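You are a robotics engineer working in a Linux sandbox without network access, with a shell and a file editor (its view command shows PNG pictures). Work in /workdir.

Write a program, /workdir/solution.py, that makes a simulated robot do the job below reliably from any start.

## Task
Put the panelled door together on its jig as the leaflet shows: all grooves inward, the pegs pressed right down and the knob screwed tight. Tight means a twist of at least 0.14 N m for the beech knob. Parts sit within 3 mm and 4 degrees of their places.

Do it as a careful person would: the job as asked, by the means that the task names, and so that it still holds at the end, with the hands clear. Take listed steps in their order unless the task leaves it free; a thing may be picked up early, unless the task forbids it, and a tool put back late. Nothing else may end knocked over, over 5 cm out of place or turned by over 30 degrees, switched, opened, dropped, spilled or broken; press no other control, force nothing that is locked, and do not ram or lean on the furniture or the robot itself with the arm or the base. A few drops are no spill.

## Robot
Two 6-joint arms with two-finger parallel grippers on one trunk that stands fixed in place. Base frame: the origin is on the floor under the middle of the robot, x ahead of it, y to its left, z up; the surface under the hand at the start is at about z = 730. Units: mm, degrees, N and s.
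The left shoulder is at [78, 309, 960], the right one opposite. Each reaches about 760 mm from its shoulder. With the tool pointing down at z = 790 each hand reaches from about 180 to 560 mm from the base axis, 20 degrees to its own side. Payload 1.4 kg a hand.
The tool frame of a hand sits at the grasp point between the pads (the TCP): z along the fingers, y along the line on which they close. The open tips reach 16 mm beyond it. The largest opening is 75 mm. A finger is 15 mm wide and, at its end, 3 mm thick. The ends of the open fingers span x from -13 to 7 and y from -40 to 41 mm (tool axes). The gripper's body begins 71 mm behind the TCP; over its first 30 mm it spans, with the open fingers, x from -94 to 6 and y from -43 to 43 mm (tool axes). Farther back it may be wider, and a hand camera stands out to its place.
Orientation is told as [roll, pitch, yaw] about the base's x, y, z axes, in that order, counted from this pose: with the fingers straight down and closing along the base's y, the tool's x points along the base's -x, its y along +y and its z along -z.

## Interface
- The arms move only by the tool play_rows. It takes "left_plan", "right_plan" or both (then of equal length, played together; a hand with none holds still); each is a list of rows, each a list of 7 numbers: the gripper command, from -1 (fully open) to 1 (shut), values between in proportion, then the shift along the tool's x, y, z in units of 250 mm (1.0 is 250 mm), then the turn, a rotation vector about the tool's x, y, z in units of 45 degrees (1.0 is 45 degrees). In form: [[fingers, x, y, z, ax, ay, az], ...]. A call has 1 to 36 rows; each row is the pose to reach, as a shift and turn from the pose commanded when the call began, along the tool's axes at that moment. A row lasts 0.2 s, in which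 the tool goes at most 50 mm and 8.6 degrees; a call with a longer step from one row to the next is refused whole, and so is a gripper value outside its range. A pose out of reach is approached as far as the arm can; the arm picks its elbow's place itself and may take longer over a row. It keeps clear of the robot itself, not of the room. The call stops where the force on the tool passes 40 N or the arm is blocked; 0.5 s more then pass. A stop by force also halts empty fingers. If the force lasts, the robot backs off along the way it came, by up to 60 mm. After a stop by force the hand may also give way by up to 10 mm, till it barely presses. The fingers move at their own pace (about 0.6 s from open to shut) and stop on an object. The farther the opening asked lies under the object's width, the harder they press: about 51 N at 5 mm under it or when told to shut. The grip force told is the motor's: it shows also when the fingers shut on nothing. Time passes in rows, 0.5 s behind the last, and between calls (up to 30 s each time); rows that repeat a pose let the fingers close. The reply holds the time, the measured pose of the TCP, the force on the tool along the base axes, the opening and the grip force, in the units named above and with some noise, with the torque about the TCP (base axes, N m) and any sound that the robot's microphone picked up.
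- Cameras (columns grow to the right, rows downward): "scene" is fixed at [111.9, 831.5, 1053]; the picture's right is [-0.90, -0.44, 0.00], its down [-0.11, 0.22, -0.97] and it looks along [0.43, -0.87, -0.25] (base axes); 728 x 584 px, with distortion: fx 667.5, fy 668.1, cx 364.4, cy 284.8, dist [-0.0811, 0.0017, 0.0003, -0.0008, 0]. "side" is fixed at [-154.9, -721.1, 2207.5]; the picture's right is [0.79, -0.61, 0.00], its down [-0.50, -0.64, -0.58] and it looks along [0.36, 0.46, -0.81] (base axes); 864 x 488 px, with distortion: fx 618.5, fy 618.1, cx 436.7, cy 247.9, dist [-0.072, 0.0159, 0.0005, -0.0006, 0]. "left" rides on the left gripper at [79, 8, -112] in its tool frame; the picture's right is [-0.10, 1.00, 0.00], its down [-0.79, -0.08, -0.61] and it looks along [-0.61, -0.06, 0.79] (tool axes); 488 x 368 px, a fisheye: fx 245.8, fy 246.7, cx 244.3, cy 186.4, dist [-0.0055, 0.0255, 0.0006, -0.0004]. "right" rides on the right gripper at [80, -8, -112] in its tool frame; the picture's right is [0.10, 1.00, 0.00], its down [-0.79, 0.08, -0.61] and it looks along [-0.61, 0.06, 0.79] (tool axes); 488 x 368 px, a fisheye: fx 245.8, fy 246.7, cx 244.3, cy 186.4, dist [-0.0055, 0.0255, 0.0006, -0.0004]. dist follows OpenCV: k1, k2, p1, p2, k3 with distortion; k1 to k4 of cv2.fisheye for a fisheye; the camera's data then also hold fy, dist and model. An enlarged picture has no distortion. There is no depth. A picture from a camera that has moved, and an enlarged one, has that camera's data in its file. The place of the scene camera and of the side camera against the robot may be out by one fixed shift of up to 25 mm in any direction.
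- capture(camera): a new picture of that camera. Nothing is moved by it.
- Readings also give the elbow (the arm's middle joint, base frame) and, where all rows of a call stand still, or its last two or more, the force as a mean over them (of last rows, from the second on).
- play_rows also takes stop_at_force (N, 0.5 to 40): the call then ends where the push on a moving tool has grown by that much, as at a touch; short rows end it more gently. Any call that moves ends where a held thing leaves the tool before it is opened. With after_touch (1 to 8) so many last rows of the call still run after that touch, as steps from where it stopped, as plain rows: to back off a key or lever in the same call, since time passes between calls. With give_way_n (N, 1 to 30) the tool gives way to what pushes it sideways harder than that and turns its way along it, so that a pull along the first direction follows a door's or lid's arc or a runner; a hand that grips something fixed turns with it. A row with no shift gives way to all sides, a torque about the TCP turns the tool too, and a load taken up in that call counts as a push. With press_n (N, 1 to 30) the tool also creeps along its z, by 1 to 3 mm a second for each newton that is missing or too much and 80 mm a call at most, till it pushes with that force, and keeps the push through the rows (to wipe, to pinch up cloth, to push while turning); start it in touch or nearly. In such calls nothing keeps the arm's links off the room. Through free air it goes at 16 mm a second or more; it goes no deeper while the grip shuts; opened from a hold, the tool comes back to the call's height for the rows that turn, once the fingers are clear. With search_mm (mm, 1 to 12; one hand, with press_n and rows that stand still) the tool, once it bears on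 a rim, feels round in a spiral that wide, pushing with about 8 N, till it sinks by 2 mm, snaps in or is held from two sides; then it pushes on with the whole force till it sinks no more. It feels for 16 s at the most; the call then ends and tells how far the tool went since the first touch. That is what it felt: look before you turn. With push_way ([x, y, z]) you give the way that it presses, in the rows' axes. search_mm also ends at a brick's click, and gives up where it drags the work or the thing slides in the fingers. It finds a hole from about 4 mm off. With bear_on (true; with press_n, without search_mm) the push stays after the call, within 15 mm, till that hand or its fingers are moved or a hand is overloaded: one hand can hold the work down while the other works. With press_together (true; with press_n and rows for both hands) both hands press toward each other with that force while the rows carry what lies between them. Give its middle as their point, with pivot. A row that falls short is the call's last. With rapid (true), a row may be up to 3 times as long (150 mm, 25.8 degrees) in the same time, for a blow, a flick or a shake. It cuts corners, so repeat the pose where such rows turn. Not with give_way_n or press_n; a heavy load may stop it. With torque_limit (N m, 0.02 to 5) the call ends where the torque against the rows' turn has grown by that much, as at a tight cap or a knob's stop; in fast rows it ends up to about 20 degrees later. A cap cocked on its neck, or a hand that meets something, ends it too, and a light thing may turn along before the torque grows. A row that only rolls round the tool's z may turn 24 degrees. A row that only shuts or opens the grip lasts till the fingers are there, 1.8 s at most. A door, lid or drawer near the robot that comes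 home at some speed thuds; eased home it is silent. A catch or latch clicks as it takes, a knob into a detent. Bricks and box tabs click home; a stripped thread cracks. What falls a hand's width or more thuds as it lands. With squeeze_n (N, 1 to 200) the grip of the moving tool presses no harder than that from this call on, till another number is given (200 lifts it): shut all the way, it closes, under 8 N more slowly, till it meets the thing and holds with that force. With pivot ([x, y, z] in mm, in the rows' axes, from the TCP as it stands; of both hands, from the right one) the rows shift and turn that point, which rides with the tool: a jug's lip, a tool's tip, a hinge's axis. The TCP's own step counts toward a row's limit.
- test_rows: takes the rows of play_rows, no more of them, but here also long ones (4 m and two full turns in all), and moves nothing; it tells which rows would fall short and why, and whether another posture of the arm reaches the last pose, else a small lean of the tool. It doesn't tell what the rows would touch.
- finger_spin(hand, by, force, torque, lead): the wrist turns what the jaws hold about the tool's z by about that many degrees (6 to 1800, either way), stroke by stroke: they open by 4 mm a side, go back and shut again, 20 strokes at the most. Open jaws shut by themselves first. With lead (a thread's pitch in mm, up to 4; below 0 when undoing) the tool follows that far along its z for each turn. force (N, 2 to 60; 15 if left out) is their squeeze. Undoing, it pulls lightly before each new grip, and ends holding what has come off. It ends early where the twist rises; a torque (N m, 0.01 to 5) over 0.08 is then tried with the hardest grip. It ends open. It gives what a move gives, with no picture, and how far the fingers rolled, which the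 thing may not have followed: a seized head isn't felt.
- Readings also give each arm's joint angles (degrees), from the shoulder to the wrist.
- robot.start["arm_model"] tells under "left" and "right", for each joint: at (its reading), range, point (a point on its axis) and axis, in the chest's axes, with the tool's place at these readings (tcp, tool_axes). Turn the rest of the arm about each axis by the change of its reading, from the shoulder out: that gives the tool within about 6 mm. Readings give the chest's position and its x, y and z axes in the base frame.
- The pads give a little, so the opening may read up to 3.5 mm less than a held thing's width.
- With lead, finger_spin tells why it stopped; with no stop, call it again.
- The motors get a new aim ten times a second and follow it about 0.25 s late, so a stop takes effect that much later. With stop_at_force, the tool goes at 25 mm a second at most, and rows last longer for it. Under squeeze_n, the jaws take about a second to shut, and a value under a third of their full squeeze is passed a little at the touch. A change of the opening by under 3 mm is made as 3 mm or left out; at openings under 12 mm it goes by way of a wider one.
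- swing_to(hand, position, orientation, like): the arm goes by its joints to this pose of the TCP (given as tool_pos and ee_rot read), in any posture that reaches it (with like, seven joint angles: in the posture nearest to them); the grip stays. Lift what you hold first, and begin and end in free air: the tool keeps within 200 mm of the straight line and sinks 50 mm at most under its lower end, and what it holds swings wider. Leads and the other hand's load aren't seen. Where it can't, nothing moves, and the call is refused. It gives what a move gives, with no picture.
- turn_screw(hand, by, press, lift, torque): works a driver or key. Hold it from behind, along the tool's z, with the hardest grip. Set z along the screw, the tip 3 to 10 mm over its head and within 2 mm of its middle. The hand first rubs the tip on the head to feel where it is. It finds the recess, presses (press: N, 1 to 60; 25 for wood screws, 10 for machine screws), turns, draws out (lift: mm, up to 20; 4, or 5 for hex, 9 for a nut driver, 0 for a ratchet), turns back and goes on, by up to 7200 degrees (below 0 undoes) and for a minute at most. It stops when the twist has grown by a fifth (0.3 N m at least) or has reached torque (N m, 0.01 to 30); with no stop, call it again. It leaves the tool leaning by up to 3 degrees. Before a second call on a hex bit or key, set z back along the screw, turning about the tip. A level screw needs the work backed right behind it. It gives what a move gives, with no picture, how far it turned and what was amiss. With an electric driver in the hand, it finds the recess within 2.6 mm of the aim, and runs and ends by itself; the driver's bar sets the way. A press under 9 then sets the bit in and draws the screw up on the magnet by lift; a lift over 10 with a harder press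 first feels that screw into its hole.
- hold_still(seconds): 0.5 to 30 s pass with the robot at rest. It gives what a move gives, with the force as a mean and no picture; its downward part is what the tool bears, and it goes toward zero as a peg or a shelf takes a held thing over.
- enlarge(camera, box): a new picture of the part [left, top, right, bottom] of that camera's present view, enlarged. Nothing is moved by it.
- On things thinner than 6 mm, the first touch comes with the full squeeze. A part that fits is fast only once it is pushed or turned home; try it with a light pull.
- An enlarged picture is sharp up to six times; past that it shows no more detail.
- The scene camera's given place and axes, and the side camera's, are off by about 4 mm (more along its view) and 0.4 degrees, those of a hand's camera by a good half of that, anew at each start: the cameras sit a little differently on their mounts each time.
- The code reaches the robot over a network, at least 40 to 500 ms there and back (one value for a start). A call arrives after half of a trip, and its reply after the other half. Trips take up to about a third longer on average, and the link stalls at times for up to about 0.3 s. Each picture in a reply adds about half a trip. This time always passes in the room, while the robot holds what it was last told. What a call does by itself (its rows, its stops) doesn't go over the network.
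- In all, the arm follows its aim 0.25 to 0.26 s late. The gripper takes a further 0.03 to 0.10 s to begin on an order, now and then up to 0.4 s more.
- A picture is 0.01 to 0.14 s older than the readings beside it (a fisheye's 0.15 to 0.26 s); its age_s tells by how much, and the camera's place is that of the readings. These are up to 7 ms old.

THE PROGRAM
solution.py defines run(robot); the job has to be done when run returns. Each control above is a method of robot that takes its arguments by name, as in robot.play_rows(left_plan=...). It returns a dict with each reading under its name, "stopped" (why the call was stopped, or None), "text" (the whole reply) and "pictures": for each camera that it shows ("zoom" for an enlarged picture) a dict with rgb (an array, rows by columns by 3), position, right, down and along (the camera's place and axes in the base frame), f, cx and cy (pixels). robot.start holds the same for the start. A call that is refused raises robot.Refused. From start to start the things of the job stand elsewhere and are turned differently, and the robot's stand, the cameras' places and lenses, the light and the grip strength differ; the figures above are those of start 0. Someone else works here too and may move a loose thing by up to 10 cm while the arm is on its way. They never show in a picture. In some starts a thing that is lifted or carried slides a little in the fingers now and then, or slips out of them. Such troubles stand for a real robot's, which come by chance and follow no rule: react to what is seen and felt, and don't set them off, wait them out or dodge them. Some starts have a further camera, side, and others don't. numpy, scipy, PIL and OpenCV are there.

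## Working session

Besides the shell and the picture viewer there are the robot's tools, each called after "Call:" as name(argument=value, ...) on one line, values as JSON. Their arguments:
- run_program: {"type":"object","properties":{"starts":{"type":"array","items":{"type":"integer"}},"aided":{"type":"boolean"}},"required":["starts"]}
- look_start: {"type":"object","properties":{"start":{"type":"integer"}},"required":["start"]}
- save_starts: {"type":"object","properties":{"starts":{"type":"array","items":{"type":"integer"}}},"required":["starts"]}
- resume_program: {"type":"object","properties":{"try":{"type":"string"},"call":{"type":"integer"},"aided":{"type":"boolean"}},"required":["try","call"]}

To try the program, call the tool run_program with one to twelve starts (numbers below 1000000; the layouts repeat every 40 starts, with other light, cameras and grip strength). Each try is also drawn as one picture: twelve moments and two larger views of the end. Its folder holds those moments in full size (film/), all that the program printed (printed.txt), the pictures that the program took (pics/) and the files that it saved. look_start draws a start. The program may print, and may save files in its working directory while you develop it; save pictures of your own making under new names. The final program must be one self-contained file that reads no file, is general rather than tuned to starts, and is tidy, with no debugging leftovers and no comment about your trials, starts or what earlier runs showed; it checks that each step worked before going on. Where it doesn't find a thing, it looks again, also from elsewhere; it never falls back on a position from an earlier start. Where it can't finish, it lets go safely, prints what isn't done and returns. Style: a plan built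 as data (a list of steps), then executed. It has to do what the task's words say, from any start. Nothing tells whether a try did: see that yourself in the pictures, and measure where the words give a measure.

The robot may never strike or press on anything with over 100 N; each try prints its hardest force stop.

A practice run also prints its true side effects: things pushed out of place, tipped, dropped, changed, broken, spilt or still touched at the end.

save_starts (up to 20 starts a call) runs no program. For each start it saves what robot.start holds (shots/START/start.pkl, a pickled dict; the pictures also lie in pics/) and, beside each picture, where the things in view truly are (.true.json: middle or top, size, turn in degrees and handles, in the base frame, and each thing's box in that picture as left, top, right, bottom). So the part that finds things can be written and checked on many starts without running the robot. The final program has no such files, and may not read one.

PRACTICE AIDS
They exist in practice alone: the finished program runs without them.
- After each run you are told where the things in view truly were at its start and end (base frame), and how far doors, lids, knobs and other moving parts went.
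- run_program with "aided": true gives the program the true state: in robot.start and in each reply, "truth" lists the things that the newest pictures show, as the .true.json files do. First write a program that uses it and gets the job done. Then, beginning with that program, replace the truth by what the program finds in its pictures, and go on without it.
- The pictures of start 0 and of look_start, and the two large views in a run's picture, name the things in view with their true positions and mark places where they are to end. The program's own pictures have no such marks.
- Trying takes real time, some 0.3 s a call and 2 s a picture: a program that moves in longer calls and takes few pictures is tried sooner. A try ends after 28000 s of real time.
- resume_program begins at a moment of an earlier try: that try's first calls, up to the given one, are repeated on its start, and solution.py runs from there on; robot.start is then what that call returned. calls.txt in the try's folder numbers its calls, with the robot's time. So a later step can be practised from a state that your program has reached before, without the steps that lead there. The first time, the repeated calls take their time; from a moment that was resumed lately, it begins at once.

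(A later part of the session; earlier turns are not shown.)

```bash
cd /workdir; cat > /tmp/m.py <<'E'
from PIL import Image
import sys
ims=[Image.open(f'shots/{s}/pics/000_scene.png') for s in (0,1,3,5,21,24)]
W=max(i.width for i in ims);H=max(i.height for i in ims)
o=Image.new('RGB',(W*3,H*2))
for k,i in enumerate(ims): o.paste(i,((k%3)*W,(k//3)*H))
o.save('/tmp/o1.png')
ims=[Image.open(f'shots/{s}/pics/000_side.png') for s in (0,1,3,5,21,24)]
W=max(i.width for i in ims);H=max(i.height for i in ims)
o=Image.new('RGB',(W*2,H*3))
for k,i in enumerate(ims): o.paste(i,((k%2)*W,(k//2)*H))
o.save('/tmp/o2.png')
E
python3 /tmp/m.py; python3 -c "
import pickle
for s in range(40):
    d=pickle.load(open(f'shots/{s}/start.pkl','rb'))
    P=d['pictures']
    print(s,[(c,P[c]['position'].tolist(),P[c]['rgb'].shape[:2],P[c]['f']) for c in ('scene','side')],P['left']['f'],P['right']['f'],P['left']['rgb'].shape)
"
```

```text
0 [('scene', [111.9, 831.5, 1053.0], (584, 728), 667.5), ('side', [-154.9, -721.1, 2207.5], (488, 864), 618.5)] 245.8 245.8 (368, 488, 3)
1 [('scene', [147.0, 893.6, 1143.5], (584, 728), 647.2), ('side', [746.3, 506.7, 1586.7], (488, 864), 455.6)] 245.8 245.8 (368, 488, 3)
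2 [('scene', [-130.7, 1084.4, 1337.4], (584, 728), 732.7), ('side', [1248.3, -217.0, 1381.9], (488, 864), 618.5)] 245.8 245.8 (368, 488, 3)
3 [('scene', [311.9, 762.0, 1185.0], (584, 728), 633.7), ('side', [651.2, -992.5, 1620.1], (488, 864), 618.5)] 245.8 245.8 (368, 488, 3)
4 [('scene', [85.4, 1184.2, 1320.8], (584, 728), 732.7), ('side', [30.9, 395.5, 1677.2], (488, 864), 514.7)] 245.8 245.8 (368, 488, 3)
5 [('scene', [223.3, -927.0, 1120.6], (584, 728), 614.6), ('side', [677.4, 572.9, 1475.0], (488, 864), 507.0)] 245.8 245.8 (368, 488, 3)
6 [('scene', [102.4, 803.4, 1103.5], (584, 728), 672.0), ('side', [1017.1, -219.0, 1360.0], (488, 864), 618.5)] 245.8 245.8 (368, 488, 3)
7 [('scene', [52.2, 725.4, 1174.0], (584, 728), 694.1), ('side', [703.6, 443.0, 1628.2], (488, 864), 417.9)] 245.8 245.8 (368, 488, 3)
8 [('scene', [271.3, -813.3, 1170.6], (584, 728), 691.5), ('side', [101.6, -1254.9, 1905.2], (488, 864), 618.5)] 245.8 245.8 (368, 488, 3)
9 [('scene', [194.9, 847.5, 1209.0], (584, 728), 659.0), ('side', [710.2, 498.8, 1615.9], (488, 864), 427.7)] 245.8 245.8 (368, 488, 3)
10 [('scene', [1.3, 839.5, 1176.2], (584, 728), 656.0), ('side', [710.4, 521.7, 1590.1], (488, 864), 433.5)] 245.8 245.8 (368, 488, 3)
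11 [('scene', [175.4, 847.2, 1066.4], (584, 728), 732.7), ('side', [82.5, -628.8, 1925.3], (488, 864), 605.3)] 245.8 245.8 (368, 488, 3)
12 [('scene', [143.5, 888.1, 1131.8], (584, 728), 683.7), ('side', [696.6, -315.4, 1621.3], (488, 864), 446.8)] 245.8 245.8 (368, 488, 3)
13 [('scene', [52.8, 828.7, 1131.3], (584, 728), 711.9), ('side', [990.9, -257.4, 1440.9], (488, 864), 618.5)] 245.8 245.8 (368, 488, 3)
14 [('scene', [247.8, -1244.8, 1114.4], (584, 728), 732.7), ('side', [-119.0, 573.1, 1951.8], (488, 864), 618.5)] 245.8 245.8 (368, 488, 3)
15 [('scene', [197.9, -710.8, 1154.1], (584, 728), 651.8), ('side', [42.0, 1045.6, 1606.5], (488, 864), 618.5)] 245.8 245.8 (368, 488, 3)
16 [('scene', [12.5, -1146.2, 1343.3], (584, 728), 732.7), ('side', [740.2, 819.4, 1694.2], (488, 864), 618.5)] 245.8 245.8 (368, 488, 3)
17 [('scene', [336.0, 1178.0, 1373.5], (584, 728), 732.7), ('side', [470.2, -606.2, 1655.5], (488, 864), 508.0)] 245.8 245.8 (368, 488, 3)
18 [('scene', [811.4, -683.6, 1246.7], (584, 728), 577.1), ('side', [-371.9, 1195.9, 1704.6], (488, 864), 618.5)] 245.8 245.8 (368, 488, 3)
19 [('scene', [-693.6, 1025.0, 1532.8], (584, 728), 732.7), ('side', [336.4, -652.4, 1642.7], (488, 864), 487.8)] 245.8 245.8 (368, 488, 3)
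20 [('scene', [-288.0, -1325.4, 1493.0], (584, 728), 732.7), ('side', [49.8, -676.8, 1864.1], (488, 864), 609.2)] 245.8 245.8 (368, 488, 3)
21 [('scene', [218.0, 951.0, 1054.4], (584, 728), 732.7), ('side', [160.9, 1035.7, 1694.2], (488, 864), 618.5)] 245.8 245.8 (368, 488, 3)
22 [('scene', [-12.4, -1115.5, 1235.9], (584, 728), 732.7), ('side', [411.5, -728.2, 1459.3], (488, 864), 484.4)] 245.8 245.8 (368, 488, 3)
23 [('scene', [181.7, 761.5, 1138.8], (584, 728), 666.2), ('side', [-94.7, -619.9, 1894.4], (488, 864), 618.5)] 245.8 245.8 (368, 488, 3)
24 [('scene', [-731.0, -1097.3, 1527.8], (584, 728), 732.7), ('side', [513.2, 751.3, 1438.2], (488, 864), 509.4)] 245.8 245.8 (368, 488, 3)
25 [('scene', [390.5, -756.9, 1244.9], (584, 728), 618.9), ('side', [171.7, -1335.7, 1732.7], (488, 864), 618.5)] 245.8 245.8 (368, 488, 3)
26 [('scene', [-657.2, -1124.1, 1433.3], (584, 728), 732.7), ('side', [802.0, 498.8, 1555.0], (488, 864), 455.5)] 245.8 245.8 (368, 488, 3)
27 [('scene', [48.9, -661.5, 1106.5], (584, 728), 673.0), ('side', [62.7, 1104.1, 1511.4], (488, 864), 618.5)] 245.8 245.8 (368, 488, 3)
28 [('scene', [59.2, -1094.8, 1393.9], (584, 728), 732.7), ('side', [98.6, -692.6, 1918.3], (488, 864), 613.4)] 245.8 245.8 (368, 488, 3)
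29 [('scene', [-24.6, -982.1, 1396.2], (584, 728), 732.7), ('side', [1095.5, 311.8, 1387.3], (488, 864), 583.0)] 245.8 245.8 (368, 488, 3)
30 [('scene', [120.4, -724.6, 1126.6], (584, 728), 708.4), ('side', [34.6, 783.9, 1383.1], (488, 864), 546.2)] 245.8 245.8 (368, 488, 3)
31 [('scene', [21.9, -631.3, 1166.9], (584, 728), 648.2), ('side', [-123.7, -771.9, 2178.0], (488, 864), 618.5)] 245.8 245.8 (368, 488, 3)
32 [('scene', [-11.4, -1052.7, 1273.6], (584, 728), 732.7), ('side', [461.5, -494.4, 1637.7], (488, 864), 442.6)] 245.8 245.8 (368, 488, 3)
33 [('scene', [182.2, 1237.8, 1190.4], (584, 728), 732.7), ('side', [791.9, 638.4, 1504.2], (488, 864), 450.9)] 245.8 245.8 (368, 488, 3)
34 [('scene', [884.2, 600.8, 1182.6], (584, 728), 674.6), ('side', [2.6, -777.0, 1182.8], (488, 864), 562.9)] 245.8 245.8 (368, 488, 3)
35 [('scene', [23.5, 1248.0, 1147.3], (584, 728), 732.7), ('side', [261.5, 786.4, 1457.1], (488, 864), 518.0)] 245.8 245.8 (368, 488, 3)
36 [('scene', [101.2, -737.0, 1098.1], (584, 728), 702.1), ('side', [-280.6, 600.1, 1889.2], (488, 864), 618.5)] 245.8 245.8 (368, 488, 3)
37 [('scene', [-42.4, -809.7, 1097.8], (584, 728), 732.7), ('side', [970.0, -493.7, 1379.2], (488, 864), 565.1)] 245.8 245.8 (368, 488, 3)
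38 [('scene', [4.0, 1129.9, 1300.6], (584, 728), 732.7), ('side', [776.8, 348.1, 1618.4], (488, 864), 462.2)] 245.8 245.8 (368, 488, 3)
39 [('scene', [136.0, -710.4, 1140.2], (584, 728), 652.1), ('side', [133.4, 821.4, 1355.5], (488, 864), 509.5)] 245.8 245.8 (368, 488, 3)
```

View /tmp/o1.png

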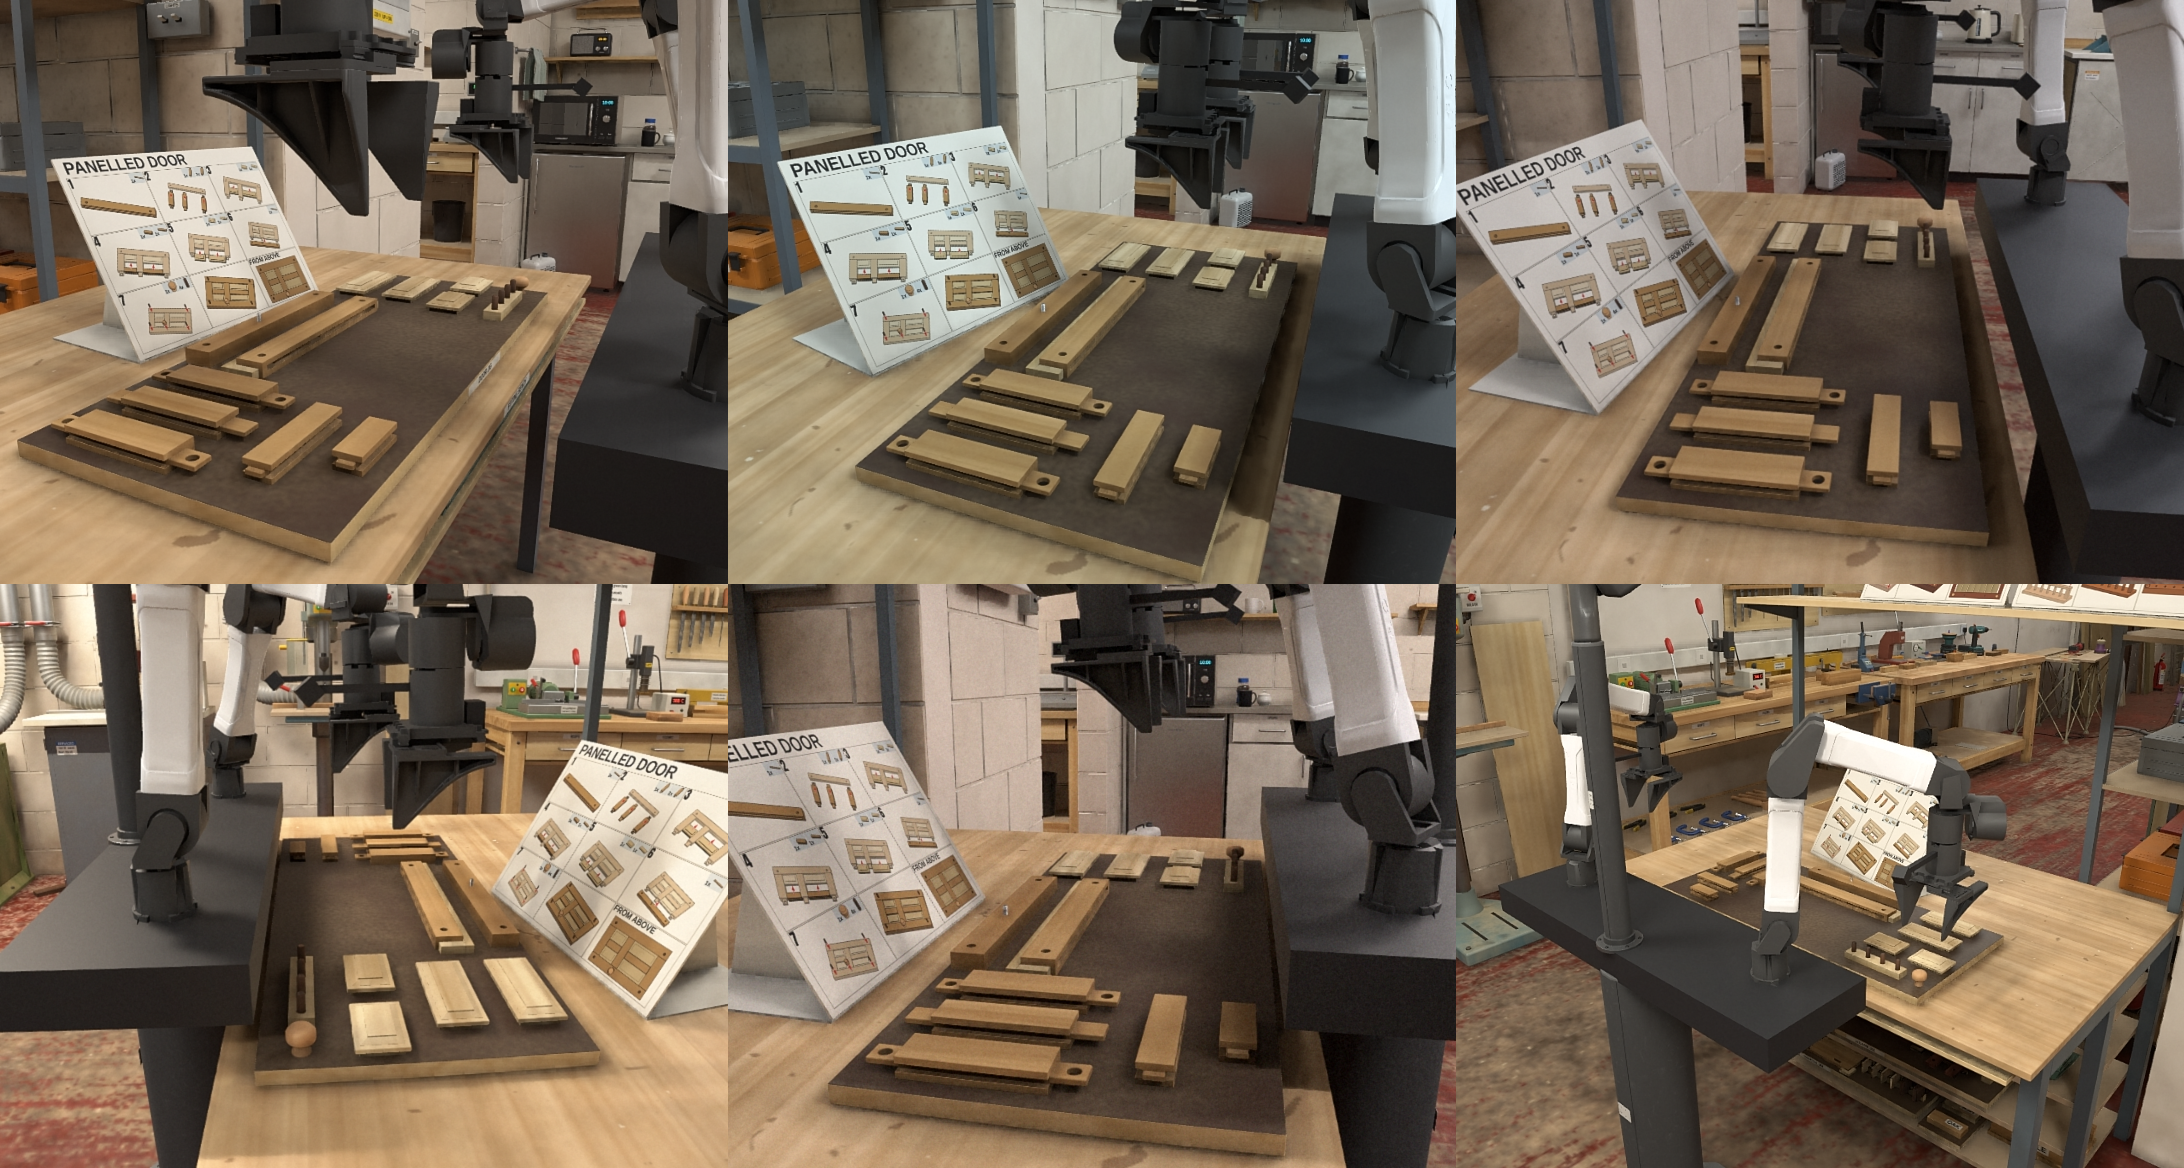

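View /tmp/o2.png

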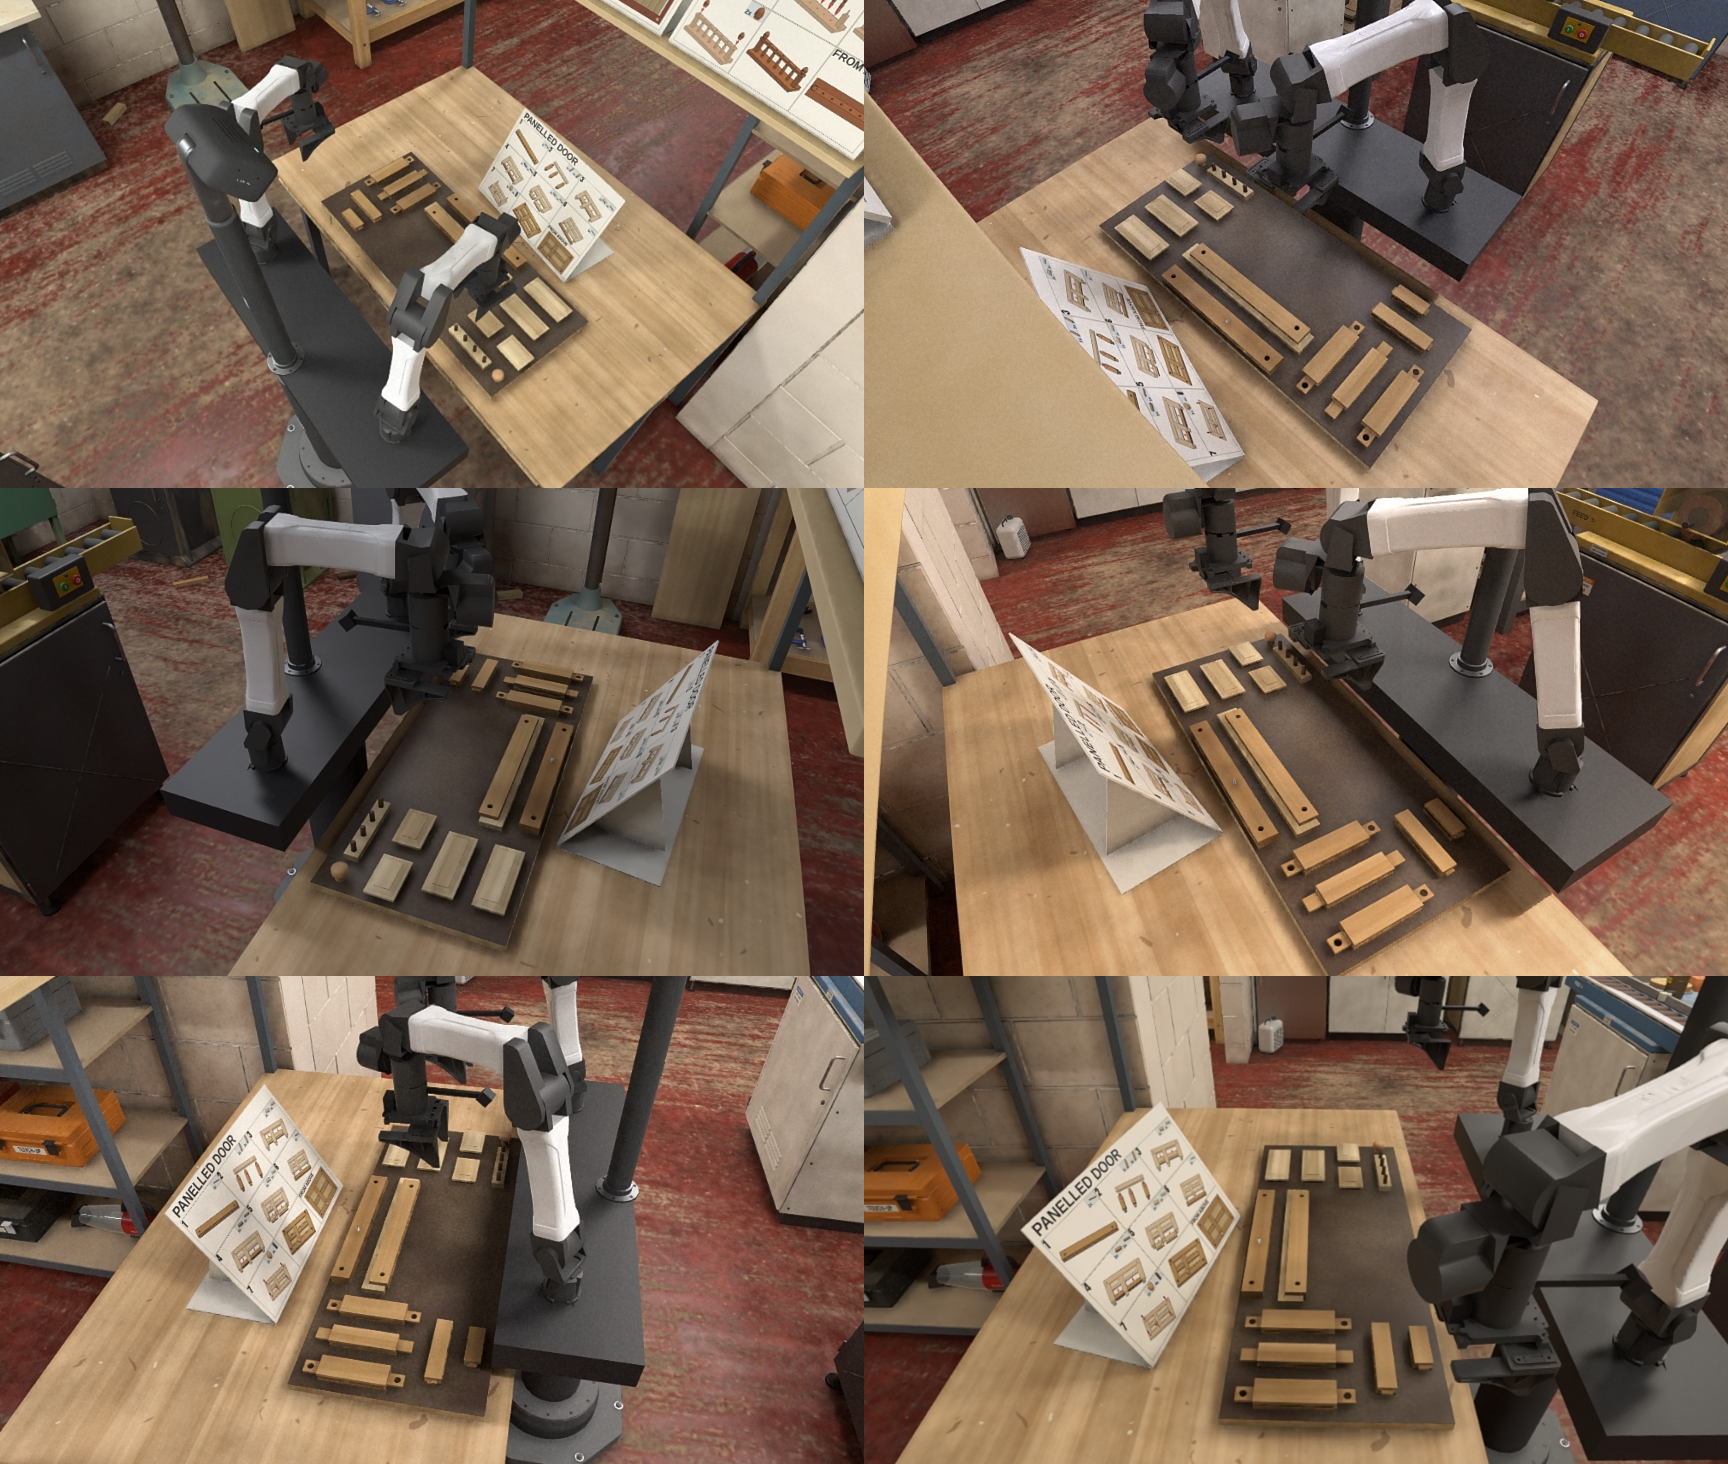

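```bash
cd /workdir; cat > solution.py <<'E'
from PIL import Image
import numpy as np
def run(robot):
    boxes={'a':[50,125,350,385],'b':[55,150,175,240],'c':[160,135,280,225],'d':[70,215,190,305],'e':[170,200,290,290],'f':[110,280,230,370],'g':[215,235,335,325],
      'h':[150,370,400,520],'i':[330,380,530,520],'j':[240,250,440,400],'k':[360,200,570,320]}
    for k,b in boxes.items():
        r=robot.enlarge(camera='scene',box=b)
        p=r['pictures']['zoom']
        print(k,p['rgb'].shape,{a:b for a,b in p.items() if a!='rgb'}, r['time'])
        Image.fromarray(p['rgb']).save(f'z_{k}.png')
    print(r.keys()); print(r['text'])
    print([a for a in dir(robot) if not a.startswith('_')])
E
```

```text
(no output)
```

Call:
run_program(starts=[1], aided=true)

```text
start 1: the program crashed; ended at 0 s after 1 calls; force stops 0; side effects: none; picture: runs/003_start1/film.png
truly, at the start (base frame, mm): knob stile middle [532.0, 105.0, 766.0], turned -90.0 degrees; end rail middle [447.0, 327.0, 760.0], turned -90.0 degrees; end rail middle [447.0, 467.0, 760.0], turned -90.0 degrees; middle rail middle [447.0, 397.0, 760.0], turned -90.0 degrees; long muntin middle [309.0, 395.0, 760.0], turned -90.0 degrees; short muntin middle [247.0, 375.0, 760.0], turned -90.0 degrees; long panel middle [513.0, -180.0, 759.0], turned -90.0 degrees; short panel middle [337.0, -127.0, 759.0], turned -90.0 degrees; long panel middle [426.0, -180.0, 759.0], turned -90.0 degrees; short panel middle [337.0, -244.0, 759.0], turned -90.0 degrees; walnut peg middle [257.0, -100.0, 769.0], turned -90.0 degrees; walnut peg middle [257.0, -138.0, 769.0], turned -90.0 degrees; walnut peg middle [257.0, -176.0, 769.0], turned -90.0 degrees; walnut peg middle [257.0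, -214.0, 769.0], turned -90.0 degrees; beech knob middle [257.0, -267.0, 765.0], turned -90.0 degrees; door jig board middle [385.0, 105.0, 747.0], turned -90.0 degrees
truly, at the end (base frame, mm): knob stile middle [532.0, 105.0, 766.0], turned -90.0 degrees; end rail middle [447.0, 327.0, 760.0], turned -90.0 degrees; end rail middle [447.0, 467.0, 760.0], turned -90.0 degrees; middle rail middle [447.0, 397.0, 760.0], turned -90.0 degrees; long muntin middle [309.0, 395.0, 760.0], turned -90.0 degrees; short muntin middle [247.0, 375.0, 760.0], turned -90.0 degrees; long panel middle [513.0, -180.0, 759.0], turned -90.0 degrees; short panel middle [337.0, -127.0, 759.0], turned -90.0 degrees; long panel middle [426.0, -180.0, 759.0], turned -90.0 degrees; short panel middle [337.0, -244.0, 759.0], turned -90.0 degrees; walnut peg middle [257.0, -100.0, 769.0], turned -90.0 degrees; walnut peg middle [257.0, -138.0, 769.0], turned -90.0 degrees; walnut peg middle [257.0, -176.0, 769.0], turned -90.0 degrees; walnut peg middle [257.0, -214.0, 769.0], turned -90.0 degrees; beech knob middle [257.0, -267.0, 765.0], turned -90.0 degrees; door jig board middle [385.0, 105.0, 747.0], turned -90.0 degrees
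Traceback (most recent call last):
  File "solution.py", line 9, in run
    print(k,p['rgb'].shape,{a:b for a,b in p.items() if a!='rgb'}, r['time'])
                                                                   ~^^^^^^^^
KeyError: 'time'
```

```bash
cd /workdir; sed -i "s/, r\['time'\])/)/" solution.py; ls -R runs | head -40; cat runs/003_start1/calls.txt
```

```text
runs:
003_start1

runs/003_start1:
calls.txt
film
film.png
pics
printed.txt
solution.py

runs/003_start1/film:
00_0s.png
01_0s.png
02_0s.png
03_0s.png
04_0s.png
05_0s.png
06_0s.png
07_0s.png
08_0s.png
09_0s.png
10_0s.png
11_0s.png

runs/003_start1/pics:
000_left.json
000_left.png
000_right.json
000_right.png
000_scene.json
000_scene.png
000_side.json
000_side.png
001_zoom.json
001_zoom.png
1 0.2 s enlarge
```

Call:
run_program(starts=[1], aided=true)

```text
start 1: the program ran to its end; ended at 7 s after 11 calls; force stops 0; side effects: none; picture: runs/004_start1/film.png
truly, at the start (base frame, mm): knob stile middle [532.0, 105.0, 766.0], turned -90.0 degrees; end rail middle [447.0, 327.0, 760.0], turned -90.0 degrees; end rail middle [447.0, 467.0, 760.0], turned -90.0 degrees; middle rail middle [447.0, 397.0, 760.0], turned -90.0 degrees; long muntin middle [309.0, 395.0, 760.0], turned -90.0 degrees; short muntin middle [247.0, 375.0, 760.0], turned -90.0 degrees; long panel middle [513.0, -180.0, 759.0], turned -90.0 degrees; short panel middle [337.0, -127.0, 759.0], turned -90.0 degrees; long panel middle [426.0, -180.0, 759.0], turned -90.0 degrees; short panel middle [337.0, -244.0, 759.0], turned -90.0 degrees; walnut peg middle [257.0, -100.0, 769.0], turned -90.0 degrees; walnut peg middle [257.0, -138.0, 769.0], turned -90.0 degrees; walnut peg middle [257.0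, -176.0, 769.0], turned -90.0 degrees; walnut peg middle [257.0, -214.0, 769.0], turned -90.0 degrees; beech knob middle [257.0, -267.0, 765.0], turned -90.0 degrees; door jig board middle [385.0, 105.0, 747.0], turned -90.0 degrees
truly, at the end (base frame, mm): knob stile middle [532.0, 105.0, 766.0], turned -90.0 degrees; end rail middle [447.0, 327.0, 760.0], turned -90.0 degrees; end rail middle [447.0, 467.0, 760.0], turned -90.0 degrees; middle rail middle [447.0, 397.0, 760.0], turned -90.0 degrees; long muntin middle [309.0, 395.0, 760.0], turned -90.0 degrees; short muntin middle [247.0, 375.0, 760.0], turned -90.0 degrees; long panel middle [513.0, -180.0, 759.0], turned -90.0 degrees; short panel middle [337.0, -127.0, 759.0], turned -90.0 degrees; long panel middle [426.0, -180.0, 759.0], turned -90.0 degrees; short panel middle [337.0, -244.0, 759.0], turned -90.0 degrees; walnut peg middle [257.0, -100.0, 769.0], turned -90.0 degrees; walnut peg middle [257.0, -138.0, 769.0], turned -90.0 degrees; walnut peg middle [257.0, -176.0, 769.0], turned -90.0 degrees; walnut peg middle [257.0, -214.0, 769.0], turned -90.0 degrees; beech knob middle [257.0, -267.0, 765.0], turned -90.0 degrees; door jig board middle [385.0, 105.0, 747.0], turned -90.0 degrees
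, -0.3612]), 'f': 3750.8, 'cx': 1833.2, 'cy': 820.5, 'age_s': 0.038}
c (581, 728, 3) {'position': array([ 147. ,  893.6, 1143.5]), 'right': array([-0.9273, -0.3744,  0.    ]), 'down': array([-0.1352,  0.335 , -0.9325]), 'along': array([ 0.3491, -0.8647, -0.3612]), 'f': 3851.7, 'cx': 1231.3, 'cy': 919.8, 'age_s': 0.049}
d (581, 728, 3) {'position': array([ 147. ,  893.6, 1143.5]), 'right': array([-0.9273, -0.3744,  0.    ]), 'down': array([-0.1352,  0.335 , -0.9325]), 'along': array([ 0.3491, -0.8647, -0.3612]), 'f': 3792.6, 'cx': 1755.2, 'cy': 438.4, 'age_s': 0.026}
e (581, 728, 3) {'position': array([ 147. ,  893.6, 1143.5]), 'right': array([-0.9273, -0.3744,  0.    ]), 'down': array([-0.1352,  0.335 , -0.9325]), 'along': array([ 0.3491, -0.8647, -0.3612]), 'f': 3876.4, 'cx': 1173.8, 'cy': 530.8, 'age_s': 0.047}
f (581, 728, 3) {'position': array([ 147. ,  893.6, 1143.5]), 'right': array([-0.9273, -0.3744,  0.    ]), 'down': array([-0.1352,  0.335 , -0.9325]), 'along': array([ 0.3491, -0.8647, -0.3612]), 'f': 3830.0, 'cx': 1525.6, 'cy': 49.7, 'age_s': 0.048}
g (581, 728, 3) {'position': array([ 147. ,  893.6, 1143.5]), 'right': array([-0.9273, -0.3744,  0.    ]), 'down': array([-0.1352,  0.335 , -0.9325]), 'along': array([ 0.3491, -0.8647, -0.3612]), 'f': 3907.0, 'cx': 905.6, 'cy': 319.4, 'age_s': 0.043}
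h (581, 728, 3) {'position': array([ 147. ,  893.6, 1143.5]), 'right': array([-0.9273, -0.3744,  0.    ]), 'down': array([-0.1352,  0.335 , -0.9325]), 'along': array([ 0.3491, -0.8647, -0.3612]), 'f': 1850.6, 'cx': 624.7, 'cy': -174.0, 'age_s': 0.024}
i (581, 728, 3) {'position': array([ 147. ,  893.6, 1143.5]), 'right': array([-0.9273, -0.3744,  0.    ]), 'down': array([-0.1352,  0.335 , -0.9325]), 'along': array([ 0.3491, -0.8647, -0.3612]), 'f': 2317.9, 'cx': 124.3, 'cy': -308.1, 'age_s': 0.045}
j (581, 728, 3) {'position': array([ 147. ,  893.6, 1143.5]), 'right': array([-0.9273, -0.3744,  0.    ]), 'down': array([-0.1352,  0.335 , -0.9325]), 'along': array([ 0.3491, -0.8647, -0.3612]), 'f': 2344.8, 'cx': 452.8, 'cy': 144.1, 'age_s': 0.046}
k (581, 728, 3) {'position': array([ 147. ,  893.6, 1143.5]), 'right': array([-0.9273, -0.3744,  0.    ]), 'down': array([-0.1352,  0.335 , -0.9325]), 'along': array([ 0.3491, -0.8647, -0.3612]), 'f': 2219.6, 'cx': 15.1, 'cy': 376.4, 'age_s': 0.033}
dict_keys(['stopped', 'text', '3.43 times; it has an f, cx and cy of its own', 'truth', 'pictures'])
3.43 times; it has an f, cx and cy of its own
['Refused', 'start']
```

```bash
cd /workdir/runs/004_start1; ls; python3 -c "
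from PIL import Image
ims=[Image.open(f'z_{k}.png') for k in 'abcdefg']
o=Image.new('RGB',(728*3,581*2))
for k,i in enumerate(ims[1:]): o.paste(i,((k%3)*728,(k//3)*581))
o.save('/tmp/o1.png')
ims=[Image.open(f'z_{k}.png') for k in 'hijk']
o=Image.new('RGB',(728*2,581*2))
for k,i in enumerate(ims): o.paste(i,((k%2)*728,(k//2)*581))
o.save('/tmp/o2.png')
"
```

```text
calls.txt
film
film.png
pics
printed.txt
solution.py
z_a.png
z_b.png
z_c.png
z_d.png
z_e.png
z_f.png
z_g.png
z_h.png
z_i.png
z_j.png
z_k.png
```

View /tmp/o1.png

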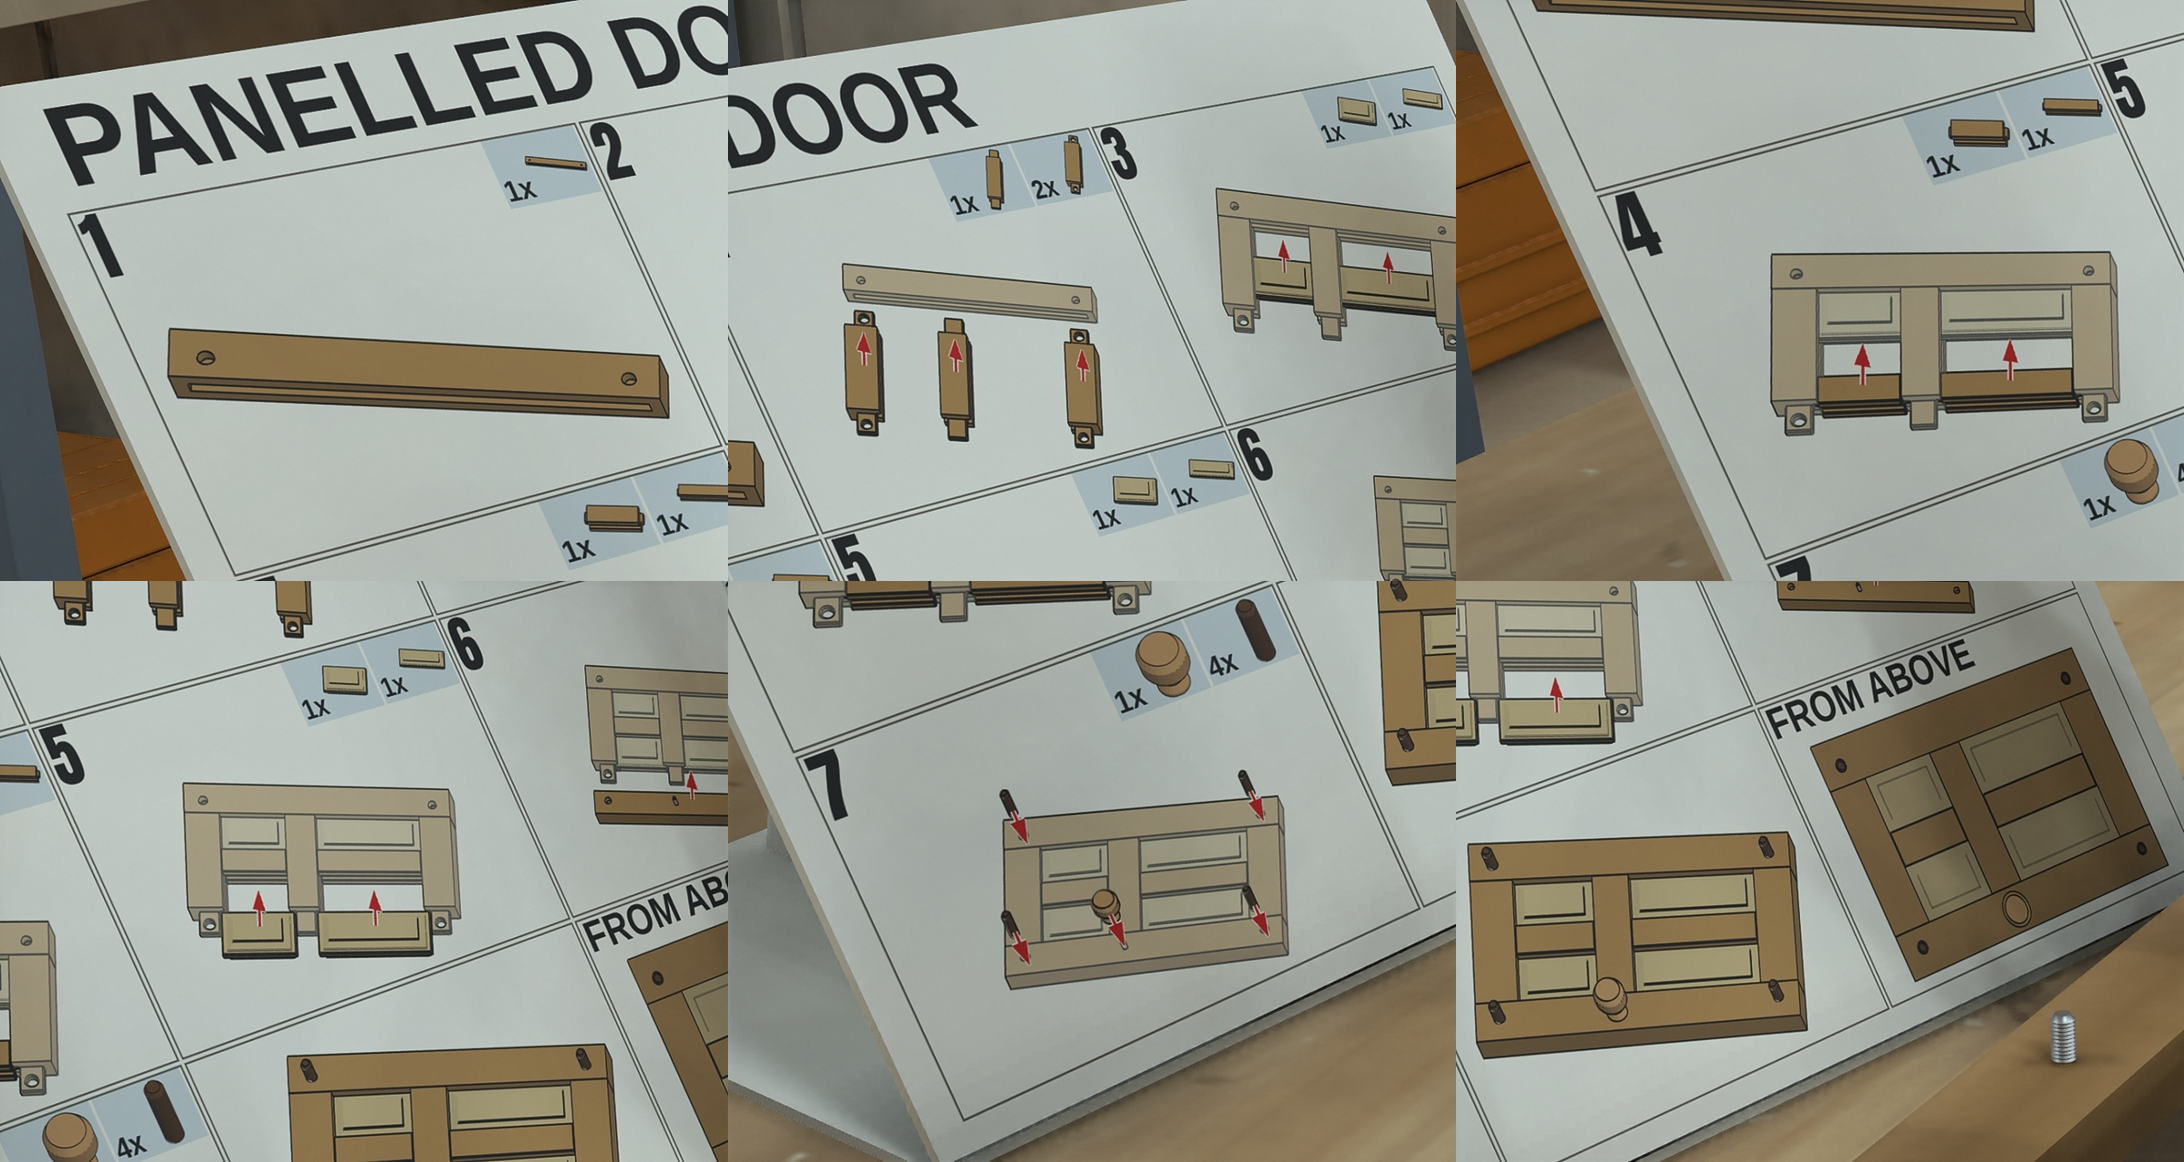

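View /tmp/o2.png

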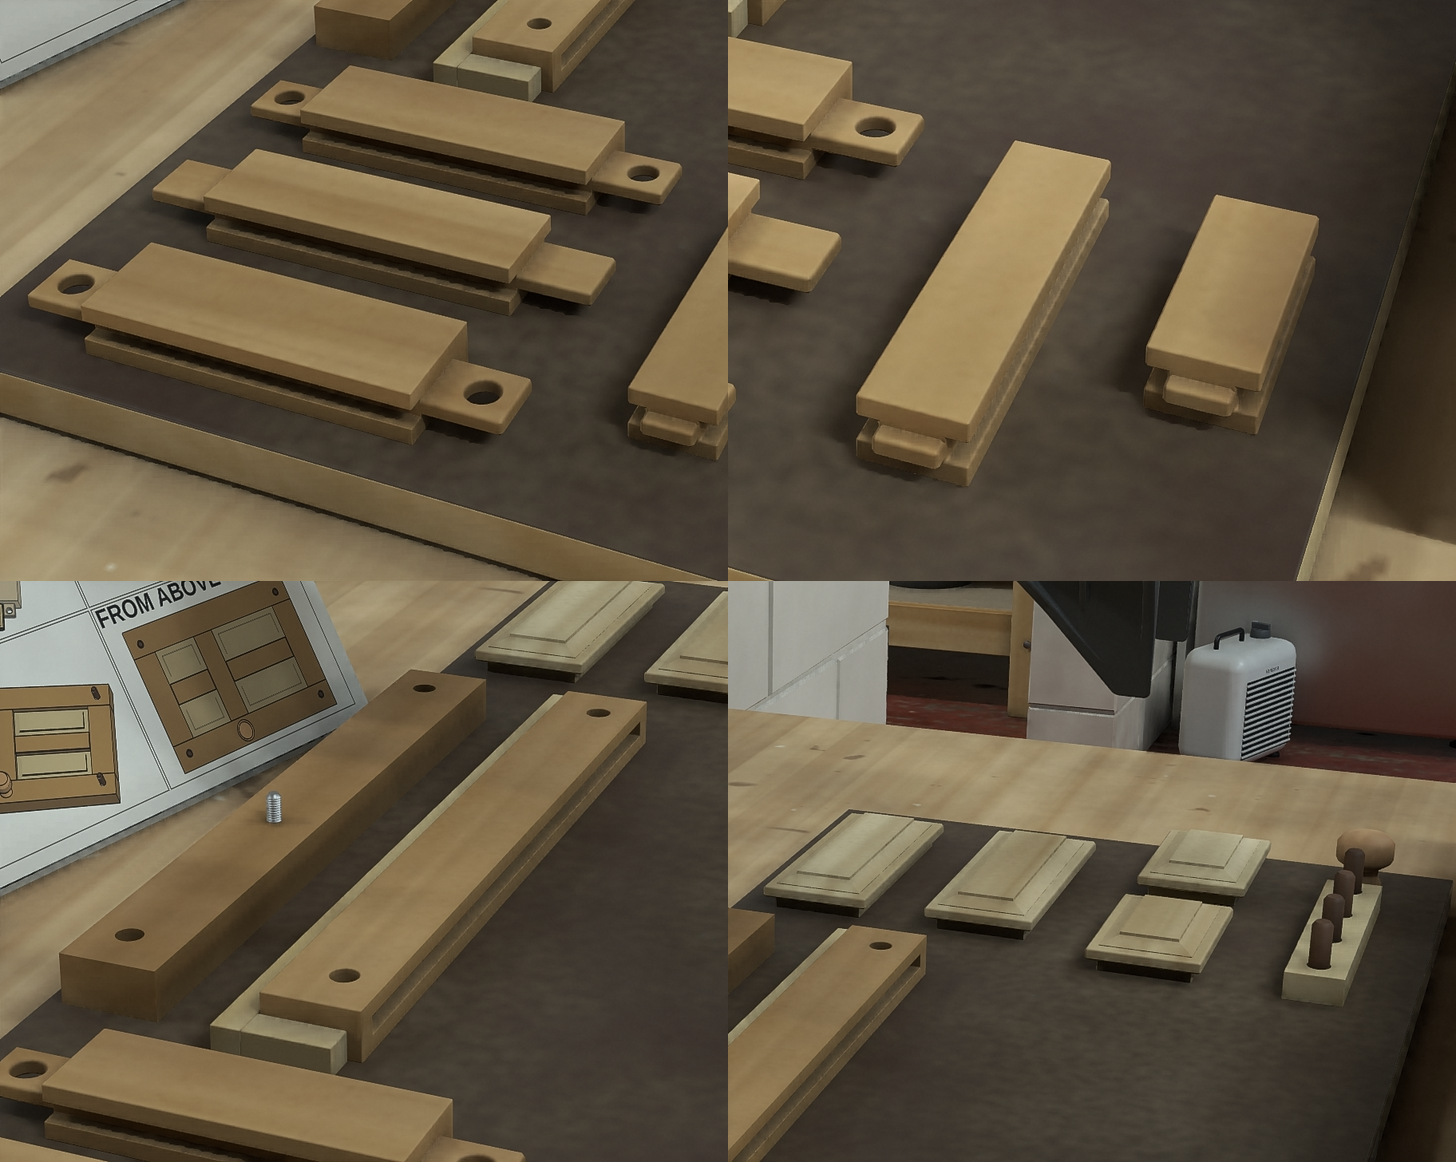

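View /workdir/runs/004_start1/film.png

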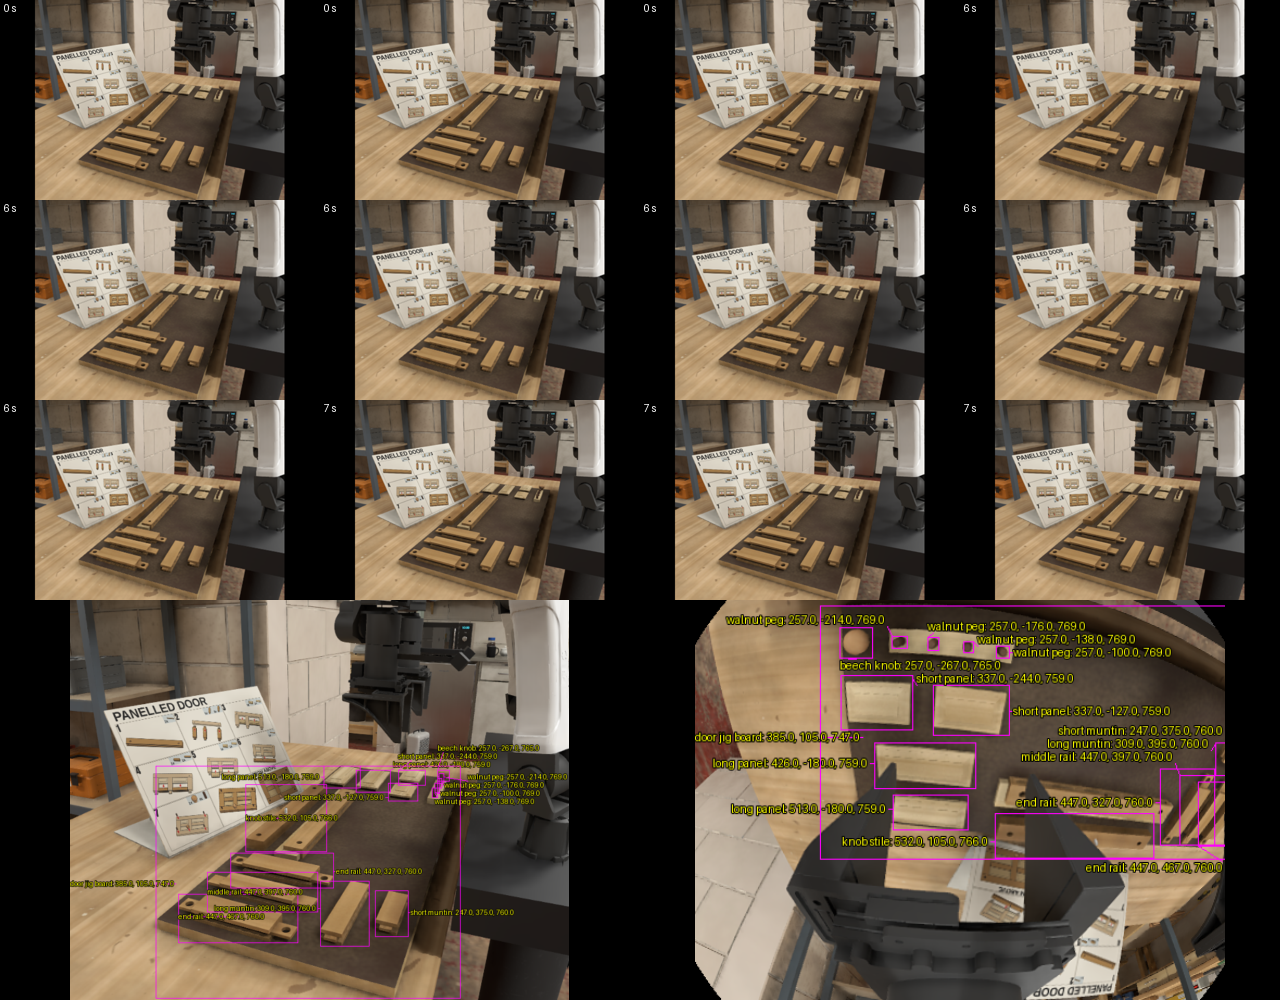

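```bash
cd /workdir; cat > solution.py <<'E'
from PIL import Image
import numpy as np, time, os, pickle
def run(robot):
    print(os.getcwd(), os.path.exists('/workdir/shots'))
    def show(tag,r):
        print('--',tag,list(r.keys()), {k:v['rgb'].shape for k,v in r.get('pictures',{}).items()}); print(r['text'])
    t=time.time()
    r=robot.play_rows(left_plan=[[-1,0,0,0.1*k,0,0,0] for k in (1,2,3)]); show('play',r); print(time.time()-t); t=time.time()
    print(r['truth'])
    r=robot.hold_still(seconds=1); show('hold',r); print(time.time()-t); t=time.time()
    r=robot.capture(camera='left'); show('cap',r); print(time.time()-t); t=time.time()
    r=robot.test_rows(left_plan=[[-1,-2.4,0,0.1,0,0,0]]); show('test',r); print(time.time()-t); t=time.time()
    r=robot.swing_to(hand='left',position=[400,300,900],orientation=[0,0,0]); show('swing',r); print(time.time()-t); t=time.time()
    r=robot.enlarge(camera='left',box=[120,30,370,220]); show('enl',r); print(time.time()-t); t=time.time()
    p=r['pictures']['zoom']; print({a:b for a,b in p.items() if a!='rgb'})
    r=robot.capture(camera='left'); show('cap',r); print(time.time()-t); t=time.time()
    p=r['pictures']['left']; print({a:b for a,b in p.items() if a!='rgb'})
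E
```

```text
(no output)
```

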